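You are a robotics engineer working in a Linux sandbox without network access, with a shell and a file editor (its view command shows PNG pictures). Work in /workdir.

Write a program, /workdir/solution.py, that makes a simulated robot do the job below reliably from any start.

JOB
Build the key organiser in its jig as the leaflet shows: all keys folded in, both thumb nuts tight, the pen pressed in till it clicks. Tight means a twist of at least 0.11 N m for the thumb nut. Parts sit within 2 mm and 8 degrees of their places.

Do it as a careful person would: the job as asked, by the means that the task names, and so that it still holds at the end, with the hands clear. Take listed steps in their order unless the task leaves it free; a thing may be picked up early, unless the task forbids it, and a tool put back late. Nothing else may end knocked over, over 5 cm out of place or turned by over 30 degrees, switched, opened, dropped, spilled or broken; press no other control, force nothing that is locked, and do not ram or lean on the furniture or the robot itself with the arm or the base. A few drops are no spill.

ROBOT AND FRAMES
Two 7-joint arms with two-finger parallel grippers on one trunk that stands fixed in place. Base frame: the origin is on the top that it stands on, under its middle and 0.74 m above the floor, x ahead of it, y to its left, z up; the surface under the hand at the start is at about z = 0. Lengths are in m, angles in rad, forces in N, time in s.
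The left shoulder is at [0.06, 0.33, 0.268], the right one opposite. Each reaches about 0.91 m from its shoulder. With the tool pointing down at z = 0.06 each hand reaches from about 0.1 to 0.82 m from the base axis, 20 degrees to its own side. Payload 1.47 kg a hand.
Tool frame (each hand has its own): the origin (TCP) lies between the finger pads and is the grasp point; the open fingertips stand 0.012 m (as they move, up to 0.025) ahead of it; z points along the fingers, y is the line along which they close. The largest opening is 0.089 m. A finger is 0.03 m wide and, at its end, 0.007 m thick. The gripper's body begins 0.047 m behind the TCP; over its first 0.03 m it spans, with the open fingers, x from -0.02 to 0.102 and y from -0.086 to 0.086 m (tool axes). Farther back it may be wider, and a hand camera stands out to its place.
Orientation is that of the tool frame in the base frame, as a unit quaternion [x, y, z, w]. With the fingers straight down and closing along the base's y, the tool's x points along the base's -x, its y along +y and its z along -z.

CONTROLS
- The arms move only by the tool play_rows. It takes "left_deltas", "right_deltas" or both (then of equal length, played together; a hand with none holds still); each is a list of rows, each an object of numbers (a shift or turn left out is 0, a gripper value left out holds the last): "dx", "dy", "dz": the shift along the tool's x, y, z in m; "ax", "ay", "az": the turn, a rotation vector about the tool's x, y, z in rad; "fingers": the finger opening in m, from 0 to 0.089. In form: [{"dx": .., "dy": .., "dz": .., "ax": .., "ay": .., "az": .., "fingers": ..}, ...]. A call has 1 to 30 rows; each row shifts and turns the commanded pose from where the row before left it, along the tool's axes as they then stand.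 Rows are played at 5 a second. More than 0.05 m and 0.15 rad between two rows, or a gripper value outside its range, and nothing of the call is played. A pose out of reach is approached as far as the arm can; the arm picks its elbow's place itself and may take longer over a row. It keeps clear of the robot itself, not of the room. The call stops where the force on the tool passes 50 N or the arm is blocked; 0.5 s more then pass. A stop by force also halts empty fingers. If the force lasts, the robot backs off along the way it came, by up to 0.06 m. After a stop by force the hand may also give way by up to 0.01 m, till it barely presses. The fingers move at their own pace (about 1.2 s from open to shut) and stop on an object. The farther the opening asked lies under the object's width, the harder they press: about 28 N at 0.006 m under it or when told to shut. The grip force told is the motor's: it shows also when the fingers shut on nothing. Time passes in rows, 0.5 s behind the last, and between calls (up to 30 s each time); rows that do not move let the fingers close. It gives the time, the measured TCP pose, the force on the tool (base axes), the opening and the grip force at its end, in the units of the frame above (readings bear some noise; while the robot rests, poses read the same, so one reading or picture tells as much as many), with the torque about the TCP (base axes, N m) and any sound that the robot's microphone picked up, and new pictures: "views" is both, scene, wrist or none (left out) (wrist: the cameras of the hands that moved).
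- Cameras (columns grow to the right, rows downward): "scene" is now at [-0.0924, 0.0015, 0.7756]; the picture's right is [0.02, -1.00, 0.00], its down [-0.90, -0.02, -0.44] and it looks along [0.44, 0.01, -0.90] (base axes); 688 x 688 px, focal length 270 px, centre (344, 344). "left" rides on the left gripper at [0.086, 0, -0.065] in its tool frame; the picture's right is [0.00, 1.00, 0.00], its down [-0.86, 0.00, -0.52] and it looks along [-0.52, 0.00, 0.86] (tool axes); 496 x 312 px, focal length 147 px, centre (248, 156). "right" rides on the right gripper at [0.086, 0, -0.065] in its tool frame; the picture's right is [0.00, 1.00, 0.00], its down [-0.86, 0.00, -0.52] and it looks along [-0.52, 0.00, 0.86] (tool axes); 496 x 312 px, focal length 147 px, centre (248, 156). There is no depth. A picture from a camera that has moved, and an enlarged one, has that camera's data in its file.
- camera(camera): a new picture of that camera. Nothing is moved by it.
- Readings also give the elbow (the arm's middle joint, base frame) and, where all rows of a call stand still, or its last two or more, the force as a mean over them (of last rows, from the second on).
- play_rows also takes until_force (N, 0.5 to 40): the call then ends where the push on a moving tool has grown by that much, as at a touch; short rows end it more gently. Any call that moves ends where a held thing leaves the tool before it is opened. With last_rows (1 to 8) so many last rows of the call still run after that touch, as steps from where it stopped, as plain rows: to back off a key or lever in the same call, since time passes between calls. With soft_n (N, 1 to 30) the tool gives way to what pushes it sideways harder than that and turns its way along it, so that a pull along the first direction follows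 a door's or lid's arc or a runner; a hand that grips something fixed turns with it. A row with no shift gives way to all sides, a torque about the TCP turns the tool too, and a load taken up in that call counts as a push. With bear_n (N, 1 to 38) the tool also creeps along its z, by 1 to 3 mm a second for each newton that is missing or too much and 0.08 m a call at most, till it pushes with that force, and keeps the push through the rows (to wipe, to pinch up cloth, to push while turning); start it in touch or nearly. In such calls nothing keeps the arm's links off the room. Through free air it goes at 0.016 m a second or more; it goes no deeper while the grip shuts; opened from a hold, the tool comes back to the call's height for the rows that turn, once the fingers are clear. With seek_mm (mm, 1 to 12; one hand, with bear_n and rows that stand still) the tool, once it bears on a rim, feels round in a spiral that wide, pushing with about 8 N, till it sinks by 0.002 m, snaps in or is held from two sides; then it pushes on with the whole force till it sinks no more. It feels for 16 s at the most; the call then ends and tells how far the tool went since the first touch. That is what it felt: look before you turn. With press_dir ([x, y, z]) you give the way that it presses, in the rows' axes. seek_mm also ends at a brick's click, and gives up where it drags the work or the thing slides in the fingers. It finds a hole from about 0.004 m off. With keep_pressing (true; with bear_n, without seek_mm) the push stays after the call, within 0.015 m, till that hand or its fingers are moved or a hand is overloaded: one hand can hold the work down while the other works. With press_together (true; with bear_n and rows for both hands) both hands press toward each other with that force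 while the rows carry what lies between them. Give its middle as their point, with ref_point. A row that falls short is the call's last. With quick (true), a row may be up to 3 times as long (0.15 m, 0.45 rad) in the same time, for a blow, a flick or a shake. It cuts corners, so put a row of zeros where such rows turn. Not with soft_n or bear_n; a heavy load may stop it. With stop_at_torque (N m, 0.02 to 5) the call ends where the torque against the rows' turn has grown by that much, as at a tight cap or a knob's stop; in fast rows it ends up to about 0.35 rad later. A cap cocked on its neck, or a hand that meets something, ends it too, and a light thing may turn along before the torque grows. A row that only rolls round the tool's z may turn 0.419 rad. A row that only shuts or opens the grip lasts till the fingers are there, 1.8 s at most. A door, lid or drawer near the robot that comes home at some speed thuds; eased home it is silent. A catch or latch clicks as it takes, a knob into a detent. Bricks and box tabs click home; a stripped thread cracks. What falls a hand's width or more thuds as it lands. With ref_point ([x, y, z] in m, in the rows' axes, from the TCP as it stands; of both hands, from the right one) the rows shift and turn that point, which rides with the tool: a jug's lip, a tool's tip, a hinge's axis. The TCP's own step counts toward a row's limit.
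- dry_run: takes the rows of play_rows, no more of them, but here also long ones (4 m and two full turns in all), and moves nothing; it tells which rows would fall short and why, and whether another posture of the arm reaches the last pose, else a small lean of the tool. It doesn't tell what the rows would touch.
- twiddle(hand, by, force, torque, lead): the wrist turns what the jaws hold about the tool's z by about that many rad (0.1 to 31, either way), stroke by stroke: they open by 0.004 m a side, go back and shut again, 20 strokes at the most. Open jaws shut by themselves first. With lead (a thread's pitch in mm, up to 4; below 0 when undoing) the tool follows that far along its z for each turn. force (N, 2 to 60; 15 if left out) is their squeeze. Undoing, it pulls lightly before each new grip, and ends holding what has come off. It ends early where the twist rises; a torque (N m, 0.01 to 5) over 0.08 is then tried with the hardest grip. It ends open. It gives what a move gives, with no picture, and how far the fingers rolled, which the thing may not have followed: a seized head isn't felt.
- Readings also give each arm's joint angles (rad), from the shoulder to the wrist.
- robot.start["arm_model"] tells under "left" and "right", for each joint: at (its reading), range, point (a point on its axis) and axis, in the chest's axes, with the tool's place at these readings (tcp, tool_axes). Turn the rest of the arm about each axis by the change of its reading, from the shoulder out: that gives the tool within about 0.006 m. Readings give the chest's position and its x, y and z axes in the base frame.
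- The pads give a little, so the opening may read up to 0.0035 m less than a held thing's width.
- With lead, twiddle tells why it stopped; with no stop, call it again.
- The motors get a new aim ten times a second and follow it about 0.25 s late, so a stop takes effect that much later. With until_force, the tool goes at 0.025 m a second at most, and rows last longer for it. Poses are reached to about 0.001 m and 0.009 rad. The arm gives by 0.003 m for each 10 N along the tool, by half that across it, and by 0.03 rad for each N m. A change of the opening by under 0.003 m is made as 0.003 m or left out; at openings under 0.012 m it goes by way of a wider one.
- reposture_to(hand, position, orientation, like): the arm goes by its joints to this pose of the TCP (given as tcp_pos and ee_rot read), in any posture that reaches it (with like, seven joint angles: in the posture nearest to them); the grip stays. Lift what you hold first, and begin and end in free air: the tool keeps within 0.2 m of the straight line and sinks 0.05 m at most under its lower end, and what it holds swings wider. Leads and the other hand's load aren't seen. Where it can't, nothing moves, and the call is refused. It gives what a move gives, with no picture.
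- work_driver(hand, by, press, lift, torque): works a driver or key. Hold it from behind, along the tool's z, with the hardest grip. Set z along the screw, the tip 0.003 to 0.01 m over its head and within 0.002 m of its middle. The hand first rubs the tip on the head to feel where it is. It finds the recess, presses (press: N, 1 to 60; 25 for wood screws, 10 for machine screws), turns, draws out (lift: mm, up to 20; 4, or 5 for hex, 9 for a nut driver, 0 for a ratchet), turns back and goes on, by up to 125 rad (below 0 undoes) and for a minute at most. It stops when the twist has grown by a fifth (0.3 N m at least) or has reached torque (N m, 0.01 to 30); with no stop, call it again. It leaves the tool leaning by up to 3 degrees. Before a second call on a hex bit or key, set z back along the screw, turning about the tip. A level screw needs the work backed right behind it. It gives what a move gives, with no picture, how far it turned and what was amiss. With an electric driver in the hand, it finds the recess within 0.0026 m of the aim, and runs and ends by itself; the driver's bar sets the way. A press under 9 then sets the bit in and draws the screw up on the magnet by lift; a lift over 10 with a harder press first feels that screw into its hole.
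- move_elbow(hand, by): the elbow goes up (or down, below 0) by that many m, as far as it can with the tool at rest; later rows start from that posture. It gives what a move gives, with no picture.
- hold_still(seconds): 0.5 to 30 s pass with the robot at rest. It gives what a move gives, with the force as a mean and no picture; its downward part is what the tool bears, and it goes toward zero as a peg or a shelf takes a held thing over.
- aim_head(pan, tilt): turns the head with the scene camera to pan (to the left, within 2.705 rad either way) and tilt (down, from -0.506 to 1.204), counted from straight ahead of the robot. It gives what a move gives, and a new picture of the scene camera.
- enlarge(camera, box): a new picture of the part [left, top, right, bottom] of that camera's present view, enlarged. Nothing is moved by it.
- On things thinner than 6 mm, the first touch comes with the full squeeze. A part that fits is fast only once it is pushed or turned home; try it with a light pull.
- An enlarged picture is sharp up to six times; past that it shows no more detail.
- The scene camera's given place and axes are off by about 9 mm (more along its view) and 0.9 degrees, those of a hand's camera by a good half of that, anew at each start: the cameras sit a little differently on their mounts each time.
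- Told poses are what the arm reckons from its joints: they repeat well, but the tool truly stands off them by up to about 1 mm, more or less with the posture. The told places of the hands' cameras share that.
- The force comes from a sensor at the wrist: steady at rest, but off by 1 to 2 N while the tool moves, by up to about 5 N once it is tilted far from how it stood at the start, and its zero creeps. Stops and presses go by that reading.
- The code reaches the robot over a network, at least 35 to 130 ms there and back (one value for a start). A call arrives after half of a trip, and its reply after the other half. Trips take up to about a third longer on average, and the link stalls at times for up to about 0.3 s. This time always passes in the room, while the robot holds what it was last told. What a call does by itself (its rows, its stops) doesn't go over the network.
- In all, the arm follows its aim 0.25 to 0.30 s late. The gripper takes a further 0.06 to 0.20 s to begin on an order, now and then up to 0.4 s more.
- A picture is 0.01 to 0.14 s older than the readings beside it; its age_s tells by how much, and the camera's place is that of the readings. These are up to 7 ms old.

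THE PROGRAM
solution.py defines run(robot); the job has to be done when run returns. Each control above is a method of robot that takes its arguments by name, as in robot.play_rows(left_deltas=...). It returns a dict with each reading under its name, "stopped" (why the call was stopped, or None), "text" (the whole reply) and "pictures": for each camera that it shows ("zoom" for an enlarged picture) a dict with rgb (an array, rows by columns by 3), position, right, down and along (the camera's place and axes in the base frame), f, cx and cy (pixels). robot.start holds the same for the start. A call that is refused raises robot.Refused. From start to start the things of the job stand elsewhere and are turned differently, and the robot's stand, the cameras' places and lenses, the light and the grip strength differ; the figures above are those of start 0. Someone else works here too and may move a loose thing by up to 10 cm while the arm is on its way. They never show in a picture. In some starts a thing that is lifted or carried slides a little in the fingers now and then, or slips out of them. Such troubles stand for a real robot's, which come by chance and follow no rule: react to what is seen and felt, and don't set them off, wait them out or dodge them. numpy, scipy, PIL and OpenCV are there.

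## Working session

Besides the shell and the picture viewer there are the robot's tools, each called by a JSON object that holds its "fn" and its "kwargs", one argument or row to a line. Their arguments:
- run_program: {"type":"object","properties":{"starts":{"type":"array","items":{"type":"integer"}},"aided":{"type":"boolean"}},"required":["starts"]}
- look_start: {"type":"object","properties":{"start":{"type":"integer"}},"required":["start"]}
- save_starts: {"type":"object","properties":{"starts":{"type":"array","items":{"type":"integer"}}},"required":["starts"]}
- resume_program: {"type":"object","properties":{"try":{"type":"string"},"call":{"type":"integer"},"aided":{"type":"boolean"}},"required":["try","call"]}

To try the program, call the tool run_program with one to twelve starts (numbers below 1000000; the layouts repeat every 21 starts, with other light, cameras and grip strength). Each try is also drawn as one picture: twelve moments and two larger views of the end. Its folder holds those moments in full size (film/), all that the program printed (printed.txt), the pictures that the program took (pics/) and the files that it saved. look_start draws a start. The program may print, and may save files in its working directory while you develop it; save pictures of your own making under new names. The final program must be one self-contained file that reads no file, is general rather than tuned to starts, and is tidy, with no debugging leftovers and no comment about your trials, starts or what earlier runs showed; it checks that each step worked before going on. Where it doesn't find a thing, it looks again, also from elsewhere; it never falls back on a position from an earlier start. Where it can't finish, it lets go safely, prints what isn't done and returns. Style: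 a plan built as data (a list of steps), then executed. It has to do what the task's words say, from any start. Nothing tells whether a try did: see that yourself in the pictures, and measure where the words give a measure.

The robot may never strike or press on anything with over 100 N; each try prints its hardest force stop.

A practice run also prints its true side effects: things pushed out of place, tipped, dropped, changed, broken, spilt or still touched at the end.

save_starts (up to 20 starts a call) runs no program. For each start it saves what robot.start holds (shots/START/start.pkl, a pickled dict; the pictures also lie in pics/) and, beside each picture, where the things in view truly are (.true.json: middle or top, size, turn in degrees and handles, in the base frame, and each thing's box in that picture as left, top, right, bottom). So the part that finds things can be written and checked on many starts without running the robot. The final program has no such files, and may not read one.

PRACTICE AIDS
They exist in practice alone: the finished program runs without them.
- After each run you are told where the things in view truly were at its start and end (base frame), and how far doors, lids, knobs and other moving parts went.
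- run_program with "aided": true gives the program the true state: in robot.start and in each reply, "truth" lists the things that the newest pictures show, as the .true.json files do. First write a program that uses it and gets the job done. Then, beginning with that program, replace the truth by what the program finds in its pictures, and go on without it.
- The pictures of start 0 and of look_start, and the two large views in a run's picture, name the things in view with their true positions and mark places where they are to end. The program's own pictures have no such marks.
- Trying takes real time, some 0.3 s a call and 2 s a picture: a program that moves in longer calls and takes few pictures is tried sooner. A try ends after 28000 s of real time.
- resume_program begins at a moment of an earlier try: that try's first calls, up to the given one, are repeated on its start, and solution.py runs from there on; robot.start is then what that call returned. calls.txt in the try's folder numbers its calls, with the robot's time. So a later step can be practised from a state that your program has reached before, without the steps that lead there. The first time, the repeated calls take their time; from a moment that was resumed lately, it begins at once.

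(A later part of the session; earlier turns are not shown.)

```bash
cd /workdir; cat src/d_kinds.py src/h_scene.py
```

```text
# ---------------------------------------------------------------- what each kind of thing looks like

def tint(rgb, more, less):
    return (rgb[..., more] - rgb[..., less]) / np.sqrt(rgb.max(-1) + 20)


def ramp(values, low, high):
    return ((values - low) / (high - low)).clip(0, 1)


def blue(rgb):
    return ramp(tint(rgb, 2, 0), 3.3, 6)


def red(rgb):
    return ramp(tint(rgb, 0, 1), 4, 6.5)


def grey(rgb):
    return ramp(tint(rgb, 2, 0), -4, 0)


def black(rgb):
    return 1 - ramp(rgb.max(-1), 35, 90)


def white(rgb):
    return ramp(rgb.min(-1), 70, 220)


def brassy(rgb):
    return ramp(rgb[..., 1], 60, 220) / 2 + ramp(tint(rgb, 1, 2) - tint(rgb, 0, 1), 0.5, 4) / 2


def orange(rgb):
    return ramp(tint(rgb, 0, 1), 2.6, 4.4)


def steel_or_orange(rgb):
    steel = ramp(tint(rgb, 2, 0), -3.2, -1.2) * ramp(tint(rgb, 2, 0), 2.4, 1.2)
    return np.maximum(ramp(tint(rgb, 0, 1), 3.4, 5.2), 0.7 * steel * ramp(rgb.max(-1), 40, 90))


def slot_shows(frame, views, others):
    return support(SLOT, frame, views, others)[0]


def tab_shows(frame, views, others):
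    """The share of the pen's tab that is seen to be orange, less the share that is seen not to be."""
    points = apply(frame, WITHIN_TAB)
    return np.mean([(2 * orange(sample(view.tone, view.project(points)[0])) - 1)
                    * view.shows(points, [(BARREL, frame), *others]) for view in views])


def attitudes(yaws, *leans):
    """Turns about the upright, in degrees, of a thing that lies flat or has a lean: a roll and a pitch."""
    return [turn(Z, yaw * DEG) @ turn(Y, pitch * DEG) @ turn(X, roll * DEG)
            for roll, pitch in leans or [(0, 0)] for yaw in yaws]


def turns_at(height, rotations):
    """The rotations made about a point on a thing's z, so many mm up."""
    return [about(height * MM * Z, pose(rotation=rotation)) for rotation in rotations]


class Kind:
    """A kind of thing: its looks, the height, grid and attitudes at which it is sought, and its symmetry.

    It fits its place in so many turns about its z. Twins are moves that are easily mistaken for none,
    and the hallmark rates a detail that tells them apart."""

    def __init__(self, name, shape, paint, height, pitch, attitudes, turns=2, twins=(), reversible=False, hallmark=None):
        self.name, self.shape, self.paint, self.twins, self.hallmark = name, shape, paint, twins, hallmark
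        self.height, self.pitch, self.attitudes = height, pitch, attitudes
        self.turns = [spun(Z, 2 * math.pi * k / turns) for k in range(turns)]
        self.round, self.reversible = turns > 2, reversible

    def tidy(self, frame):
        """The same pose with its better face up and, if the thing is round, its y level."""
        if self.reversible and frame[2, 2] < 0:
            frame = frame @ about(self.shape.middle, spun(X, math.pi))
        if self.round:
            side = unit(np.cross(Z, frame[:3, 2])) if abs(frame[2, 2]) < math.cos(2 * DEG) else Y
            frame = frame @ spun(Z, math.atan2(-side @ frame[:3, 0], side @ frame[:3, 1]))
        return frame


PLATE_ATTITUDES = attitudes(range(0, 180, 4), (0, 0), (0, 18), (35, 0))
KEY_ATTITUDES = attitudes(range(0, 360, 8)) + attitudes(range(0, 360, 12), (45, 0), (0, 35))
RING_ATTITUDES = attitudes([0]) + attitudes(range(0, 360, 45), (40, 0))
NUT_ATTITUDES = attitudes([0]) + attitudes(range(0, 360, 30), (22, 0), (52, 0), (90, 0))
ANY_ROLL = [(roll, 0) for roll in range(0, 360, 45)]
PEN_ATTITUDES = attitudes(range(0, 180, 8), *ANY_ROLL)
FLIP = attitudes([0], (180, 0))
KEY_TWINS = turns_at(1.1, FLIP)
RING_TWINS = turns_at(1.5, RING_ATTITUDES[1::2])
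NUT_TWINS = turns_at(0, FLIP + attitudes(range(0, 360, 60), (40, 0), (90, 0), (140, 0)))
PEN_TWINS = turns_at(0, attitudes([0, 180], *ANY_ROLL))

A_LEAFLET = Kind("leaflet", LEAFLET, grey, 132.5, 5, attitudes(range(60, 121, 3)))
A_BOARD = Kind("parts board", BOARD, grey, 6, 4, attitudes(range(0, 180, 3)))
A_JIG = Kind("jig", JIG, grey, 9, 3, attitudes(range(0, 180, 4)))
A_POST_SCALE = Kind("post scale", POST_SCALE, blue, 28, 2, PLATE_ATTITUDES)
A_BRASS_KEY = Kind("brass key", KEY, brassy, 15, 1.3, KEY_ATTITUDES, turns=1, twins=KEY_TWINS)
A_LINER = Kind("liner", LINER, red, 15, 2, PLATE_ATTITUDES, reversible=True)
A_STEEL_KEY = Kind("steel key", KEY, white, 15, 1.3, KEY_ATTITUDES, turns=1, twins=KEY_TWINS)
A_RING = Kind("spacer ring", RING, white, 15, 1, RING_ATTITUDES, turns=12, twins=RING_TWINS, reversible=True)
A_PEN_SCALE = Kind("pen scale", PEN_SCALE, blue, 18, 2, PLATE_ATTITUDES, twins=turns_at(4, FLIP), hallmark=slot_shows)
A_NUT = Kind("thumb nut", NUT, black, 10, 1, NUT_ATTITUDES, turns=12, twins=NUT_TWINS)
A_PEN = Kind("pen", PEN, steel_or_orange, 9, 1.3, PEN_ATTITUDES, twins=PEN_TWINS, hallmark=tab_shows)


# ---------------------------------------------------------------- recognising things

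ROUGHLY = np.array([5 * MM, 5 * MM, 8 * MM, 18 * DEG, 18 * DEG, 8 * DEG])
NEARLY = np.array([2.5 * MM] * 3 + [6 * DEG] * 3)
TWIN_SPREAD = np.array([2 * MM] * 3 + [12 * DEG] * 3)
RESTING_HEIGHTS = np.array([0, 8, 16, 18]) * MM


class Thing:
    """Something that has been seen. In a hand it has a grip: its pose in the tool's frame."""

    def __init__(self, kind, frame, merit=0.0):
        self.kind, self.shape, self.frame, self.merit = kind, kind.shape, frame, merit
        self.grip = self.hold = self.use = self.seat = None
        self.misses = 0

    @property
    def centre(self):
        return apply(self.frame, self.shape.middle)

    def overlaps(self, other):
        """The share of this thing that lies in the other, give or take a little."""
        return np.mean(other.shape.distance(apply(inverse(other.frame) @ self.frame, self.shape.skin)) < 2.5 * MM)


def showing(shape, frame, views, others=()):
    """Those of the views that show a fair share of the shape."""
    return [view for view in views if view.shows(apply(frame, shape.skin), others).mean() > 0.4]


def likeness(kind, frame, views, others=()):
    """How well the silhouette's blurred edges, the sharp edges and the paint within bear a pose out, in sum."""
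    marks = []
    for view in showing(kind.shape, frame, views, others):
        found = trace(kind.shape, frame, view, others)
        edges = kind.shape.edges[found.index]
        rim = found.rim & (edges[:, 13] == 1) & (edges[:, 15] < 0)
        if rim.sum() > 8:
            pixels, normals, scale = found.pixels[rim][None], found.normals[rim], found.scale[rim, None] * MM
            cues = sample(view.cues(kind.paint, 1.5 ** round(math.log(max(0.6 * scale.mean(), 1), 1.5))), pixels)
            paint = kind.paint(sample(view.tone, pixels - 1.8 * scale * normals)).mean()
            marks.append(min((cues * cue_weights(normals, True)).sum(-1).mean(), 1.2) * min(1, 4 * paint)
                         + support(kind.shape, frame, [view], others)[0] + paint / 2)
    return sum(marks) / (len(marks) + 0.02)


def rested(kind, frame, views, others):
    """The pose laid flat on the surface under it, if the views agree with that."""
    side = max((spun(X, quarter * math.pi / 2) for quarter in range(4)), key=lambda each: (frame @ each)[2, 2])
    flat = righted(frame @ side) @ inverse(side)
    lifts = RESTING_HEIGHTS - apply(flat, kind.shape.points)[:, 2].min()
    lift = lifts[np.abs(lifts).argmin()]
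    if apart(flat, frame)[1] > 14 * DEG or abs(lift) > 4 * MM:
        return frame
    sight = flat[:3, 3] - np.mean([view.camera[:3, 3] for view in views], axis=0)
    flat = shifted(flat, lift * sight / sight[2])
    flat = refine(kind.shape, flat, views, (2.5, 1.5, 0.8, 0.6), others, slack=FLAT)
    free, bound = (support(kind.shape, each, views, others)[0] for each in (frame, flat))
    evident = apart(flat, frame)[1] < 3 * DEG and abs(lift) < 2 * MM
    return flat if bound > free - (0.2 if evident else 0.06) else frame


def aligned(kind, frame, views, others):
    """The pose, for a pen slid along its length till the tab covers what is orange: its ribs mislead the edge fit."""
    if kind is not A_PEN:
        return frame
    shifts = np.arange(-24, 25) * 0.25 * MM
    marks = np.array([tab_shows(frame @ slid(x), views, others) for x in shifts])
    return frame @ slid(shifts[marks > marks.max() - 0.02].mean()) if marks.max() > 0.3 else frame


def recognise(kind, frame, views, spread=ROUGHLY, others=()):
    """The thing of this kind that fits best near the frame."""
    def merit(trial):
        return likeness(kind, trial, views, others) + (0.3 * kind.hallmark(trial, views, others) if kind.hallmark else 0)

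    def worth(trial):
        return merit(trial) + 0.03 * trial[2, 2]

    def sharpened(trial):
        return aligned(kind, refine(kind.shape, trial, views, (2, 1.2, 0.8, 0.6), others), views, others)

    frames = [sharpened(search(kind.shape, kind.paint, [frame], views, spread))]
    if worth(frames[0]) > 1:
        twins = [search(kind.shape, kind.paint, [frames[0] @ twin], views, TWIN_SPREAD, (1.5, 1, 0.7), 50)
                 for twin in kind.twins]
        frames += [sharpened(twin) for twin in sorted(twins, key=worth)[-5:]]
    frame = max(frames, key=worth)
    frame = max([frame] + [frame @ twin for twin in kind.twins], key=worth)
    frame = kind.tidy(aligned(kind, rested(kind, frame, views, others), views, others))
    sunk = not -4 * MM < apply(frame, kind.shape.points)[:, 2].min() < 48 * MM
    return Thing(kind, frame, 0.0 if sunk else merit(frame))


def spot(kind, views, centre, radius, others=()):
    """What might be things of this kind round centre, the likeliest first."""
    proposals = sorted((each for view in views for each in propose(kind, view, centre, radius, 6)), key=lambda p: -p[0])
    things, tried = [], []
    for _, frame in proposals:
        place = apply(frame, kind.shape.middle)
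        if len(things) < 6 and all(np.linalg.norm(place - each) > 9 * MM for each in tried):
            things.append(recognise(kind, frame, showing(kind.shape, frame, views) or views, others=others))
            tried += [place, things[-1].centre]
    return sorted(things, key=lambda thing: -thing.merit)


def spot_fixtures(kind, views, centre, radius):
    """What might be large things of this kind that stand flat on the table, the likeliest first."""
    things, spread = [], np.array([10 * MM, 10 * MM, 1 * MM, 0, 0, 3 * DEG])
    for _, frame in (each for view in views for each in propose(kind, view, centre, radius, 4)):
        frame = on_table(frame)
        seeing = showing(kind.shape, frame, views) or views
        frame = search(kind.shape, kind.paint, [frame], seeing, spread, (8, 5, 3), 80)
        marks = [silhouette_marks(kind.shape, frame[None, :3, 3], frame[None, :3, :3], view, kind.paint, 1.5)
                 for view in seeing]
        things.append(Thing(kind, on_table(frame), np.mean(marks)))
    return sorted(things, key=lambda thing: -thing.merit)


# ---------------------------------------------------------------- what stands where

POSSIBLE, LIKELY, CONFIRMED = 1.35, 1.85, 1.7
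FIELD = 0.17
BRASS_SET = (A_POST_SCALE, A_BRASS_KEY, A_LINER, A_RING)
STEEL_SET = (A_STEEL_KEY, A_PEN_SCALE, A_NUT, A_PEN)
BASE_IN_JIG = slid(z=13.4 * MM)


def span(a, b):
    return np.linalg.norm(np.subtract(a[:2], b[:2]))


def box_round(shape, frame, margin):
    low, high = shape.points.min(0) - margin, shape.points.max(0) + margin
    return apply(frame, list(itertools.product(*zip(low, high))))


class Scene:
    """Finds the fixtures and the parts with the hands' cameras and keeps track of them."""

    def __init__(self, arms, mover, kinds):
        self.arms, self.mover = arms, mover
        self.wanted = Counter(kinds)
        self.jig = self.base = None
        self.boards, self.loose, self.built, self.ghosts = [], [], [], []
        self.homes, self.hints = {}, {}

    def solids(self, but=None):
        """Everything on the table that is known, as shapes with their frames."""
        things = [self.jig] + self.boards + self.built + [each for each in self.loose if each.merit > 1.6]
        return [(thing.shape, thing.frame) for thing in things if thing is not but] + [(FOOT, arm.foot) for arm in self.arms]

    def screens(self, but=None):
        """The parts that may hide another one."""
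        held = [arm.held for arm in self.arms if arm.held]
        things = self.built + held + [each for each in self.loose if each.merit > LIKELY]
        return [(thing.shape, thing.frame) for thing in things if thing is not but]

    def unsink(self, thing):
        """Raises a thing whose fitted pose reaches a little into the table, a board or the jig."""
        slabs = [(BOARD, board.frame) for board in self.boards] + [(JIG, self.jig.frame)]
        lifts = np.arange(0, 3.5, 0.2)[:, None, None] * MM * Z
        points = apply(thing.frame, thing.shape.skin) + lifts
        rooms = [points[..., 2]] + [shape.distance(apply(inverse(frame), points)) for shape, frame in slabs]
        for room in (np.min(rooms, axis=0), rooms[0]):
            free = np.flatnonzero(room.min(1) > -0.2 * MM)
            if len(free):
                thing.frame = shifted(thing.frame, lifts[free[0], 0])
                return

    def survey(self):
        """Finds the fixtures, measures both cameras' mounts and takes stock of the parts."""
        self.find_fixtures()
        views = []
        for arm, board in zip(self.arms, self.boards):
            views.append(self.views_of(board.centre, [arm]))
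            self.calibrate(arm, board, views[-1])
        liners = [max([thing.merit for thing in spot(A_LINER, pair, board.centre, FIELD)], default=0)
                  for board, pair in zip(self.boards, views)]
        for index, (board, pair) in enumerate(zip(self.boards, views)):
            brass = index == np.argmax(liners)
            board.shape, kinds = (BRASS_BOARD, BRASS_SET) if brass else (STEEL_BOARD, STEEL_SET)
            self.homes.update(dict.fromkeys(kinds, board))
            self.take_stock(board.centre, kinds, pair)

    def overviews(self, x, y, yaw):
        """A wide picture from high up by either hand, the left one at y and the right one opposite."""
        for arm in sorted(self.arms, key=lambda each: -abs(each.tool[1, 3])):
            side = np.sign(arm.chain.shoulder[1])
            self.mover.go_to_best([[down_at((x, side * y, 0.32), side * yaw)]], arms=[arm])
        return [arm.snap(np.array([(ahead, across, 0) for ahead in (-0.2, 3) for across in (-3, 3)]), 2)
                for arm in self.arms]

    def find_fixtures(self):
        for attempt, station in enumerate(((0.33, 0.2, 0), (0.29, 0.3, 0.3), (0.3, 0.17, -0.3))):
            views = self.overviews(*station)
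            if attempt == 0:
                for arm, view in zip(self.arms, views):
                    self.calibrate_roughly(arm, view)
            leaflets = [thing for y in (-0.2, 0.15) for thing in spot_fixtures(A_LEAFLET, views, np.r_[0.55, y, 0], 0.25)]
            self.mover.standing = [thing for thing in sorted(leaflets, key=lambda each: -each.merit)[:1] if thing.merit > 0.55]
            self.boards, jigs = [], []
            for found, kind, least, most in ((self.boards, A_BOARD, 0.7, 2), (jigs, A_JIG, 0.7, 1)):
                for thing in spot_fixtures(kind, views, np.r_[0.32, -0.05, 0], 0.5):
                    clear = all(span(thing.centre, each.centre) > 0.13 for each in self.boards + self.mover.standing)
                    if clear and thing.merit > least and len(found) < most:
                        found.append(thing)
            if jigs and len(self.boards) == 2 and self.mover.standing:
                break
        if not jigs or len(self.boards) < 2:
            raise Trouble("the jig and the two parts boards were not found")
        self.jig = jigs[0]
        self.boards.sort(key=lambda board: -board.centre[1])
        self.mover.sides = [self.boards[1].centre[1] - 0.34, self.boards[0].centre[1] + 0.34]

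    def calibrate_roughly(self, arm, overview):
        """Places the camera by how it sees the fingers."""
        shape = fingers(arm.gap)
        view = arm.snap(apply(arm.tool, shape.edges[:, :3]))
        view.screens, slack = [], np.array([7 * MM] * 3 + [0.3 * DEG] * 3)
        seen = search(shape, black, [view.tool], [view], slack)
        seen = refine(shape, seen, [view], (4, 3, 2, 1.2, 0.8, 0.6), prior=view.tool, slack=slack)
        arm.remount(inverse(seen) @ view.tool, [view, overview])
        arm.finger_view = view, shape

    def calibrate(self, arm, board, views):
        """Places the camera so that it sees the fingers where they are and the board alike from two sides."""
        board.frame = max([board] + spot_fixtures(A_BOARD, views, board.centre, 0.08), key=lambda each: each.merit
                          + (each is not board)).frame
        close, shape = arm.finger_view
        for _ in range(2):
            sightings = [(close, shape, refine(shape, close.tool, [close], (1.5, 0.8, 0.6)), True)]
            for view in views:
                frame = search(BOARD, grey, [board.frame], [view], np.array([4 * MM] * 3 + [DEG] * 3), (3, 1.8, 1.2), 120)
                frame = refine(BOARD, frame, [view], (1.5, 0.8, 0.6))
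                if support(BOARD, frame, [view])[0] > 0.6 and span(frame[:3, 3], board.frame[:3, 3]) < 10 * MM:
                    sightings.append((view, BOARD, frame, False))
            arm.remount(calibration(sightings), views + [close])
        frame = refine(BOARD, board.frame, views, (3, 1.5, 0.8, 0.6), slack=FLAT)
        board.frame = on_table(frame) @ spun(Z, math.pi * (frame[0, 1] < 0))

    def views_of(self, centre, arms=None):
        """Pictures of the field round centre from two sides."""
        yaws, views = np.arange(12) * 30 * DEG, []
        goals = [[down_at(np.r_[centre[:2], 0.235] - 0.01 * turn(Z, yaw)[:, 0], yaw)] for yaw in yaws]
        costs = behind = 9.0 * (centre[0] - 0.11 * np.cos(yaws) > 0.5)
        for _ in range(2):
            arm, index = self.mover.go_to_best(goals, costs, arms)
            likeness_of_yaw = np.cos(yaws - yaws[index])
            costs = behind + 9 * (likeness_of_yaw > 0.1) + 0.5 * likeness_of_yaw
            views.append(arm.snap(np.c_[circle(FIELD) + centre[:2], np.zeros(24)], 3))
        return views

    def take_stock(self, centre, kinds, views):
        """Renews what is known of the things of these kinds in the field round centre."""
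        kinds = [kind for kind in kinds if self.wanted[kind]]
        kept = [thing for thing in self.loose if thing.kind not in kinds or span(thing.centre, centre) > FIELD]
        built = [(thing.shape, thing.frame) for thing in self.built]
        found = [thing for kind in kinds for thing in spot(kind, views, centre, FIELD, built) if thing.merit > POSSIBLE]
        self.loose = []
        for thing in sorted(kept + found, key=lambda each: -each.merit - 0.3 * (each in kept)):
            rivals = [each for each in self.loose + self.built
                      if thing.merit < LIKELY or each.shape is thing.shape or each.kind.paint is thing.kind.paint]
            rivals += [each for each in self.ghosts if each.kind is thing.kind and thing.merit < LIKELY]
            if (sum(each.kind is thing.kind for each in self.loose) < self.wanted[thing.kind]
                    and all(thing.overlaps(each) < 0.6 for each in rivals)):
                self.unsink(thing)
                self.loose.append(thing)

    def places_to_look(self, first):
        """Some places, then the whole table in the order of its distance from the first of them."""
        ys = np.arange(self.mover.sides[0] + 0.2, self.mover.sides[1] - 0.1, 0.2)
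        return first + sorted((np.array([x, y, 0]) for x in (0.2, 0.38) for y in ys), key=lambda at: span(at, first[0]))

    def find(self, kind):
        """A loose thing of this kind; where none is known well, the hands look for one."""
        home = self.homes[kind]
        first = [self.hints.pop(kind)] if kind in self.hints else []
        least = np.inf if first else LIKELY
        for place in self.places_to_look(first + [home.centre]):
            things = [thing for thing in self.loose if thing.kind is kind and thing.merit > least]
            if things:
                return max(things, key=lambda thing: min(thing.merit, 2) + 10 * thing.centre[2] - span(thing.centre, self.jig.centre))
            least = POSSIBLE
            kinds = [each for each in self.homes if self.homes[each] is home] if span(place, home.centre) < 0.12 else [kind]
            try:
                self.take_stock(place, kinds, self.views_of(place))
            except Trouble as trouble:
                print(f"could not look round {place[:2].round(2)}: {trouble}")
        raise Trouble(f"no {kind.name} is to be seen")

    def lose(self, thing):
        """Notes that a thing is no longer where it was, so that it is sought round there."""
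        self.loose = [each for each in self.loose if each is not thing]
        self.hints[thing.kind] = thing.centre

    def confirm(self, arm, thing):
        """Renews a loose thing's pose from two close pictures, the second one taken from a little aside."""
        here, points = arm.aim, box_round(thing.shape, thing.frame, 7 * MM)
        views = [arm.snap(points, 5)]
        self.mover.step_aside(arm)
        views.append(arm.snap(points, 5))
        arm.move(here)
        seen = recognise(thing.kind, thing.frame, views, 1.5 * NEARLY, self.screens(thing))
        if seen.merit < CONFIRMED:
            self.ghosts.append(thing)
            self.lose(thing)
            raise Trouble(f"the {thing.kind.name} is not where it was seen")
        thing.frame, thing.merit = seen.frame, seen.merit
        self.unsink(thing)

    def sight_jig(self, view):
        """Renews the poses of the jig, the posts and all that is built from a close picture, if it shows them."""
        others = self.screens()
        frame = search(JIG, grey, [self.jig.frame], [view], np.array([6 * MM, 6 * MM, MM, 0, 0, 3 * DEG]), (3, 1.8, 1, 0.6))
        frame = refine(JIG, frame, [view], (3, 2, 1.2, 0.8, 0.6), others, on_table(frame), FLAT)
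        if support(JIG, frame, [view], others)[0] < 0.4:
            return False
        self.put_jig(frame)
        if self.built:
            bolted = not self.wanted[A_NUT]
            guide = next(each for each in self.built if each.kind is (A_PEN_SCALE if bolted else A_POST_SCALE))
            slack = np.array([0.6 * MM, 0.6 * MM, 0.2 * MM, 0.1 * DEG, 0.1 * DEG, 0.6 * DEG])
            frame = refine(SLOT if bolted else POSTS, guide.frame, [view], (4, 2.5, 1.5, 0.8, 0.6), self.screens(guide), slack=slack)
            self.put_base(frame @ inverse(guide.seat))
        return True

    def is_seated(self, thing, view):
        """Whether the picture shows a built part where it belongs."""
        others, slack = self.screens(thing), np.array([0.7 * MM, 0.7 * MM, 3 * MM, 4 * DEG, 4 * DEG, 10 * DEG])
        starts = [thing.frame, search(thing.shape, thing.kind.paint, [thing.frame], [view], slack)]
        frames = [refine(thing.shape, start, [view], (2.5, 1.5, 0.8, 0.6), others, thing.frame, slack) for start in starts]
        merits = [support(thing.shape, frame, [view], others)[0] for frame in frames]
        best = int(merits[1] > merits[0] + 0.05)
        offset = offset_of(thing.kind.tidy(frames[best]), thing.kind.tidy(thing.frame))
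        self.last = merits[best], offset, likeness(thing.kind, frames[best], [view], others)
        if thing.kind.hallmark and thing.kind.hallmark(frames[best], [view], others) < 0.2:
            return False
        return (merits[best] > 0.4 and np.linalg.norm(offset[:2]) < 2 * MM and offset[2] < 3 * MM
                and tilt_of(frames[best]) < 7 * DEG and (thing.kind.round or abs(offset[5]) < 5 * DEG))

    def put_jig(self, frame):
        self.jig.frame = frame
        self.put_base(frame @ BASE_IN_JIG)

    def put_base(self, frame):
        self.base = frame
        for thing in self.built:
            thing.frame = frame @ thing.seat

    def find_jig(self):
        """Looks for a jig that is no longer where it was."""
        for place in self.places_to_look([self.jig.centre]):
            try:
                jigs = spot_fixtures(A_JIG, self.views_of(place), place, FIELD)
            except Trouble:
                continue
            if jigs and jigs[0].merit > 0.8:
                frame = max((jigs[0].frame @ spin for spin in A_JIG.turns), key=lambda each: each[:3, 0] @ self.jig.frame[:3, 0])
                return self.put_jig(frame)
        raise Trouble("the jig is not to be seen")
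```

```bash
cd /workdir; cat src/f_arm.py src/g_motion.py
```

```text
# ---------------------------------------------------------------- the robot's arms and their cameras

class Trouble(Exception):
    """Something did not go as planned; the step may be tried again."""


class Blocked(Trouble):
    """An arm met something on a long move."""


class Dropped(Exception):
    """A part has left the fingers; its frame is where that was noticed."""

    def __init__(self, thing):
        super().__init__(f"the {thing.kind.name} slipped out of the fingers")
        self.thing = thing


def quaternion(frame):
    return Rotation.from_matrix(frame[:3, :3]).as_quat().tolist()


def camera_of(picture):
    axes = np.c_[picture["right"], picture["down"], picture["along"]]
    return pose(picture["position"], Rotation.from_matrix(axes).as_matrix())


class Arm:
    """One arm: its newest readings, the pose that it was last told, and its camera."""

    def __init__(self, robot, name, arms):
        self.robot, self.name, self.arms = robot, name, arms
        start = robot.start
        chest = pose(start["chest position"], np.transpose(start["chest axes"]))
        self.chain = Chain(start["arm_model"][name], chest)
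        self.foot = pose(self.chain.shoulder * (1, 1, 0))
        self.read(start)
        self.aim = self.tool
        picture = start["pictures"][name]
        self.mount = self.told_mount = inverse(self.tool) @ camera_of(picture)
        self.lens = picture["f"], (picture["cx"], picture["cy"])
        self.size = np.array(picture["rgb"].shape[1::-1])
        self.held = None

    @property
    def other(self):
        return next(arm for arm in self.arms if arm is not self)

    def read(self, reply):
        def reading(what):
            return np.array(reply[f"{self.name}_{what}"])
        self.tool = pose(reading("tcp_pos"), Rotation.from_quat(reading("ee_rot")).as_matrix())
        self.joints, self.gap = reading("joint angles"), float(reading("finger_gap"))
        self.force, self.torque = reading("ft_force"), reading("ft_torque")

    def call(self, control, **arguments):
        try:
            reply = getattr(self.robot, control)(**arguments)
        except self.robot.Refused as refusal:
            raise Trouble(f"{control} was refused: {refusal}") from None
        for arm in self.arms:
            arm.read(reply)
        if reply["stopped"] or control == "twiddle":
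            self.aim = self.tool
        for arm in self.arms:
            if arm.held:
                arm.held.frame = arm.tool @ arm.held.grip
                if arm.gap < 0.3 * arm.held.hold.width:
                    thing, arm.held = arm.held, None
                    raise Dropped(thing)
        return reply

    def rows(self, goals, stride=0.03, swing=0.12):
        """Rows that lead the commanded pose along straight lines through the goals."""
        rows, at = [], self.aim
        for goal in goals:
            shift, spin = goal[:3, 3] - at[:3, 3], rotvec(at[:3, :3].T @ goal[:3, :3])
            count = max(1, math.ceil(np.linalg.norm(shift) / stride), math.ceil(np.linalg.norm(spin) / swing))
            for k in range(count):
                local = (at[:3, :3] @ turn(spin, k / count)).T @ shift
                rows.append(dict(zip(("dx", "dy", "dz", "ax", "ay", "az"), (np.r_[local, spin] / count).tolist())))
            at = goal
        return rows

    def play(self, rows, **options):
        return self.call("play_rows", **{f"{self.name}_deltas": rows}, **options)

    def move(self, *goals, gap=None, stride=0.03, **options):
        """Moves along straight lines; tells why the move was stopped, if it was."""
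        rows = self.rows(goals, stride)
        if gap is not None:
            rows[0]["fingers"] = float(gap)
        self.aim = goals[-1]
        for first in range(0, len(rows), 30):
            stopped = self.play(rows[first:first + 30], **options)["stopped"]
            if stopped:
                return stopped
        return None

    def reach(self, *goals, **options):
        """Moves through free air and makes sure that the last goal is reached."""
        stopped = self.move(*goals, **options)
        if stopped or apart(self.tool, goals[-1])[0] > 4 * MM:
            raise Trouble(f"the {self.name} hand did not get to its goal: {stopped}")

    def feel(self, goal, force):
        """Moves slowly to goal or till something is touched, and tells if that happened."""
        return bool(self.move(goal, stride=3 * MM, until_force=force))

    def bear(self, force, gap=None, **options):
        """Presses straight down with this force, setting the fingers meanwhile if a gap is given."""
        rows = [{}, {}] + ([] if gap is None else [{"fingers": float(gap)}])
        reply = self.play(rows, bear_n=force, press_dir=(-self.tool[2, :3]).tolist(), **options)
        self.aim = self.tool
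        return reply

    def can_move(self, *goals):
        rows = self.rows(goals, stride=0.2, swing=0.6)
        return "short" not in self.robot.dry_run(**{f"{self.name}_deltas": rows})["text"]

    def grip(self, gap):
        self.play([{"fingers": float(gap)}])

    def let_go(self, gap):
        thing, self.held = self.held, None
        self.grip(gap)
        return thing

    def swing_to(self, goal, joints):
        """Moves by the joints; where something is in the way, goes back."""
        for frame, like in ((goal, joints), (self.tool, self.joints)):
            self.aim = self.tool
            stopped = self.call("reposture_to", hand=self.name, position=frame[:3, 3].tolist(),
                                orientation=quaternion(frame), like=like.tolist())["stopped"]
            if not stopped and frame is goal:
                self.aim = goal
                return
        self.aim = self.tool
        raise Blocked(f"the {self.name} arm was stopped on its way")

    def screens(self, tool, gap):
        return [(shape, tool) for shape in (fingers(gap), linkage(gap), PALM)]

    def sight(self, tool, gap=None):
        """What the camera would take in from this pose of the tool, as a view without a picture."""
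        return View(np.empty((*self.size[::-1], 0)), tool @ self.mount, *self.lens,
                    self.screens(tool, self.gap if gap is None else gap))

    def snap(self, points, zoom=None):
        """An enlarged picture of the points: a single one, or as many joined as that zoom needs."""
        pixels = self.sight(self.tool).project(points)[0].clip(0, self.size)
        low, high = pixels.min(0) - 3, pixels.max(0) + 3
        units = self.size // math.gcd(*self.size.tolist())
        wanted = ((high - low) / self.size).max() if zoom is None else 1 / zoom
        tile = units * math.ceil(np.clip(wanted, 1 / 6, 1) * self.size[0] / units[0])
        counts = np.clip(np.ceil((high - low) / tile - 0.15), 1, self.size // tile).astype(int)
        corner = np.clip(np.round((low + high - counts * tile) / 2), 0, self.size - counts * tile).astype(int)
        tiles = [[self.robot.enlarge(camera=self.name, box=np.r_[first, first + tile].tolist())["pictures"]["zoom"]
                  for first in corner + tile * [(column, row) for column in range(counts[0])]]
                 for row in range(counts[1])]
        first = tiles[0][0]
        tool = pose(self.tool[:3, 3], camera_of(first)[:3, :3] @ self.told_mount[:3, :3].T)
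        view = View(np.vstack([np.hstack([picture["rgb"] for picture in row]) for row in tiles]), tool @ self.mount,
                    first["f"], (first["cx"], first["cy"]), self.screens(tool, self.gap))
        view.tool = tool
        return view

    def remount(self, change, views):
        """Corrects the camera's place on the tool, also in views that it has taken."""
        self.mount = change @ self.mount
        for view in views:
            view.camera = view.tool @ self.mount


# ---------------------------------------------------------------- choosing postures and ways

TRAVEL_FLOOR = 65 * MM
SHELF_EDGE, SHELF_HEIGHT = 0.35, 0.655
TWISTS = (0.0, 0.6, -0.6, 1.1, -1.1)
HAND_POINTS = np.vstack([oblong(44, 2 * half, x=0) @ np.eye(2, 3) + (0, 0, z)
                         for half, z in ((30, 25), (55, 15), (87, -40))] + [BULK.points / MM]) * MM


def down_at(position, yaw):
    """The tool pointing down; at a yaw of zero its camera is on the robot's side."""
    return level(position, yaw) @ FINGERS_DOWN


def hoisted(tool, thing=None):
    """The tool raised, if need be, till the hand and what it holds are above the travel floor."""
    points = HAND_POINTS if thing is None else np.vstack([HAND_POINTS, apply(thing.grip, thing.shape.points)])
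    return shifted(tool, Z * max(TRAVEL_FLOOR + 2 * MM - apply(tool, points)[:, 2].min(), 0))


def shortfall(room, wanted):
    return np.maximum(wanted - room, 0) / wanted


class Mover:
    """Plans and makes the arms' long moves, clear of the leaflet, the shelves, the room's sides and each other."""

    def __init__(self, arms):
        self.arms = arms
        self.standing, self.failures = [], []
        self.sides = [-0.45, 0.45]

    def rooms(self, arm, joints, beside=False):
        """For each posture, the room above the travel floor, to what stands tall, to the robot and to the sides.

        Of the other arm only the foot counts, unless this one is to work beside it."""
        tools, balls, radii = arm.chain.tool(joints), arm.chain.balls(joints), arm.chain.radii
        points = HAND_POINTS
        if arm.held:
            points = np.vstack([points, apply(arm.held.grip, arm.held.shape.points[::3])])
        points = points @ tools[..., :3, :3].swapaxes(-1, -2) + tools[..., None, :3, 3]
        tall = (np.maximum(SHELF_EDGE - balls[..., 0], SHELF_HEIGHT - balls[..., 2]) - radii).min(-1)
        for thing in self.standing:
            back = inverse(thing.frame)
            tall = np.minimum(tall, thing.shape.distance(apply(back, points)).min(-1))
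            tall = np.minimum(tall, (thing.shape.distance(apply(back, balls)) - radii)[..., ARM].min(-1))
        others = arm.other.chain.balls(arm.other.joints)
        fixed = arm.chain.room(balls, others, slice(None)) - 15 * MM if beside else arm.chain.room(balls, others, COLUMN)
        wide = np.minimum(balls[..., 1] - self.sides[0], self.sides[1] - balls[..., 1]) - radii
        return np.stack([points[..., 2].min(-1) - TRAVEL_FLOOR, tall - 20 * MM,
                         np.minimum(arm.chain.own_room(balls), fixed), wide[..., MOVING].min(-1)], -1)

    def postures(self, arm, goals):
        """For chains of goals (n by steps by 4 by 4), the best postures along each, and their costs."""
        count, steps = goals.shape[:2]
        chain = arm.chain
        goals = np.tile(goals, (len(TWISTS), 1, 1, 1))
        joints = np.vstack([chain.seeds(goals[:count, 0], twist) for twist in TWISTS])
        cost, found = 0.4 * np.abs(joints[:, 2]), []
        for step in range(steps):
            joints, reached = chain.solve(goals[:, step], joints, 8 if step else 14)
            _, tall, own, wide = self.rooms(arm, joints).T
            strain = (shortfall(chain.margins(joints), np.array([0.3, 0.3, 0.3, 0.15, 0.3, 0.3, 0.7])) ** 2).sum(1)
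            strain += shortfall(joints[:, 5], 0.3) + 2 * shortfall(own, 40 * MM) ** 2 + 30 * np.maximum(-wide, 0)
            cost += strain / steps + np.where(reached & (own > 0) & (tall > -16 * MM) & (wide > -50 * MM), 0, np.inf)
            if found:
                cost[np.abs(joints - found[-1]).max(1) > 1.2] = np.inf
            found.append(joints)
        cost = (cost + 0.03 * np.abs(found[0] - arm.joints).max(1)).reshape(-1, count)
        best = cost.argmin(0) * count + np.arange(count)
        return np.stack(found, 1)[best], cost.min(0)

    def way(self, arm, end, beside=False):
        """Postures to pass on the way to end, the last being end itself, and samples of the whole way."""
        chain, begin = arm.chain, arm.joints
        floor = np.minimum(self.rooms(arm, np.array([begin, end]), beside).min(0), 0) - 4 * MM
        middles = np.array([begin + share * (end - begin) for share in (0.5, 0.15, 0.85)])
        detours = sorted(itertools.product((0, -0.07, -0.14, 0.07), (0, 0.05, 0.11, 0.2, -0.06, -0.13)), key=np.linalg.norm)
        ways = [[end]]
        for ahead, up in detours[1:]:
            vias, reached = chain.solve(np.array([shifted(tool, (ahead, 0, up)) for tool in chain.tool(middles)]), middles)
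            ways += [[via, end] for via in vias[reached]] + [[vias[1], vias[2], end]] * int(reached[1:].all())
        for leeway in (0, 12 * MM):
            for stops in ways:
                samples = np.vstack([np.linspace(a, b, 16) for a, b in zip([begin] + stops, stops)])
                if (self.rooms(arm, samples, beside) >= floor - leeway).all():
                    return stops, samples
        raise Trouble(f"no clear way for the {arm.name} arm")

    def make_way(self, arm, passing):
        """Parks the other arm where it leaves room for these postures of this one."""
        other, swept = arm.other, arm.chain.balls(passing)
        if arm.chain.room(swept, other.chain.balls(other.joints)).min() > 45 * MM:
            return
        shoulder = other.chain.shoulder
        bearings = np.sign(shoulder[1]) * np.array([-15, 0, 20, 45, 70]) * DEG
        spots = np.array([[down_at((shoulder[0] + reach * math.cos(bearing), shoulder[1] + reach * math.sin(bearing), z),
                                   bearing + yaw)]
                          for bearing in bearings for reach, z in ((0.3, 0.3), (0.22, 0.33), (0.4, 0.25))
                          for yaw in (math.pi, 2, -2)])
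        joints, costs = self.postures(other, spots)
        rooms = np.array([arm.chain.room(swept, balls).min() for balls in other.chain.balls(joints[:, 0])])
        costs += 5 * shortfall(rooms, 0.12) + np.where(rooms > 10 * MM, 0, np.inf)
        for best in np.argsort(costs)[:min(6, np.isfinite(costs).sum())]:
            try:
                stops, _ = self.way(other, joints[best, 0], beside=True)
            except Trouble:
                continue
            return self.follow(other, stops, spots[best, 0])
        raise Trouble(f"the {other.name} arm cannot make way")

    def follow(self, arm, stops, goal):
        for joints in stops[:-1]:
            arm.swing_to(arm.chain.tool(joints), joints)
        arm.swing_to(goal, stops[-1])

    def rise(self, arm):
        """Takes the hand straight up to the travel floor, and away from an arm's foot if that is near."""
        goal = hoisted(arm.aim, arm.held)
        if goal[2, 3] > arm.aim[2, 3] + 4 * MM:
            arm.move(goal)
        for each in self.arms:
            away = (goal[:3, 3] - each.foot[:3, 3]) * (1, 1, 0)
            if np.linalg.norm(away) < 0.15:
                arm.move(shifted(goal, 0.18 * unit(away) - away))

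    def step_aside(self, arm):
        """Moves the hand a little, diagonally to its own axes, to the side where it has room."""
        goals = np.array([hoisted(arm.aim @ slid(x * MM, y * MM)) for x, y in ((-25, 27), (-25, -27), (18, 30), (18, -30))])
        joints, reached = arm.chain.solve(goals, np.tile(arm.joints, (len(goals), 1)))
        rooms = self.rooms(arm, joints, beside=True)[:, 1:].min(1)
        arm.move(goals[np.argmax(np.minimum(rooms, 10 * MM) + reached)])

    def travel(self, arm, goal, postures, beside=False):
        """Takes the tool to goal in the first of the postures; the others are those that it will need there."""
        self.rise(arm)
        self.rise(arm.other)
        stops, samples = self.way(arm, postures[0], beside)
        if not beside:
            self.make_way(arm, np.vstack([samples, postures]))
        self.follow(arm, stops, goal)

    def go_to_best(self, options, costs=0.0, arms=None):
        """Travels to the first goal of the cheapest chain of goals that an arm can follow: the arm and its index."""
        options, choices, arms = np.array(options), [], arms or self.arms
        for arm, extra in zip(arms, np.broadcast_to(costs, (len(arms), len(options)))):
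            joints, strains = self.postures(arm, options)
            for failed, goal in self.failures:
                strains += 3 * (failed is arm) * (np.abs(options[:, -1] - goal).max((1, 2)) < 0.03)
            choices += [(cost, index, arm, joints[index]) for index, cost in enumerate(strains + extra) if cost < np.inf]
        trouble = Trouble("the place is out of reach")
        for _, index, arm, joints in sorted(choices, key=lambda choice: choice[0])[:6]:
            try:
                self.travel(arm, options[index, 0], joints)
                if len(joints) == 1 or arm.can_move(*options[index, 1:]):
                    return arm, index
            except Trouble as newest:
                trouble = newest
            self.failures.append((arm, options[index, -1]))
        raise trouble
```

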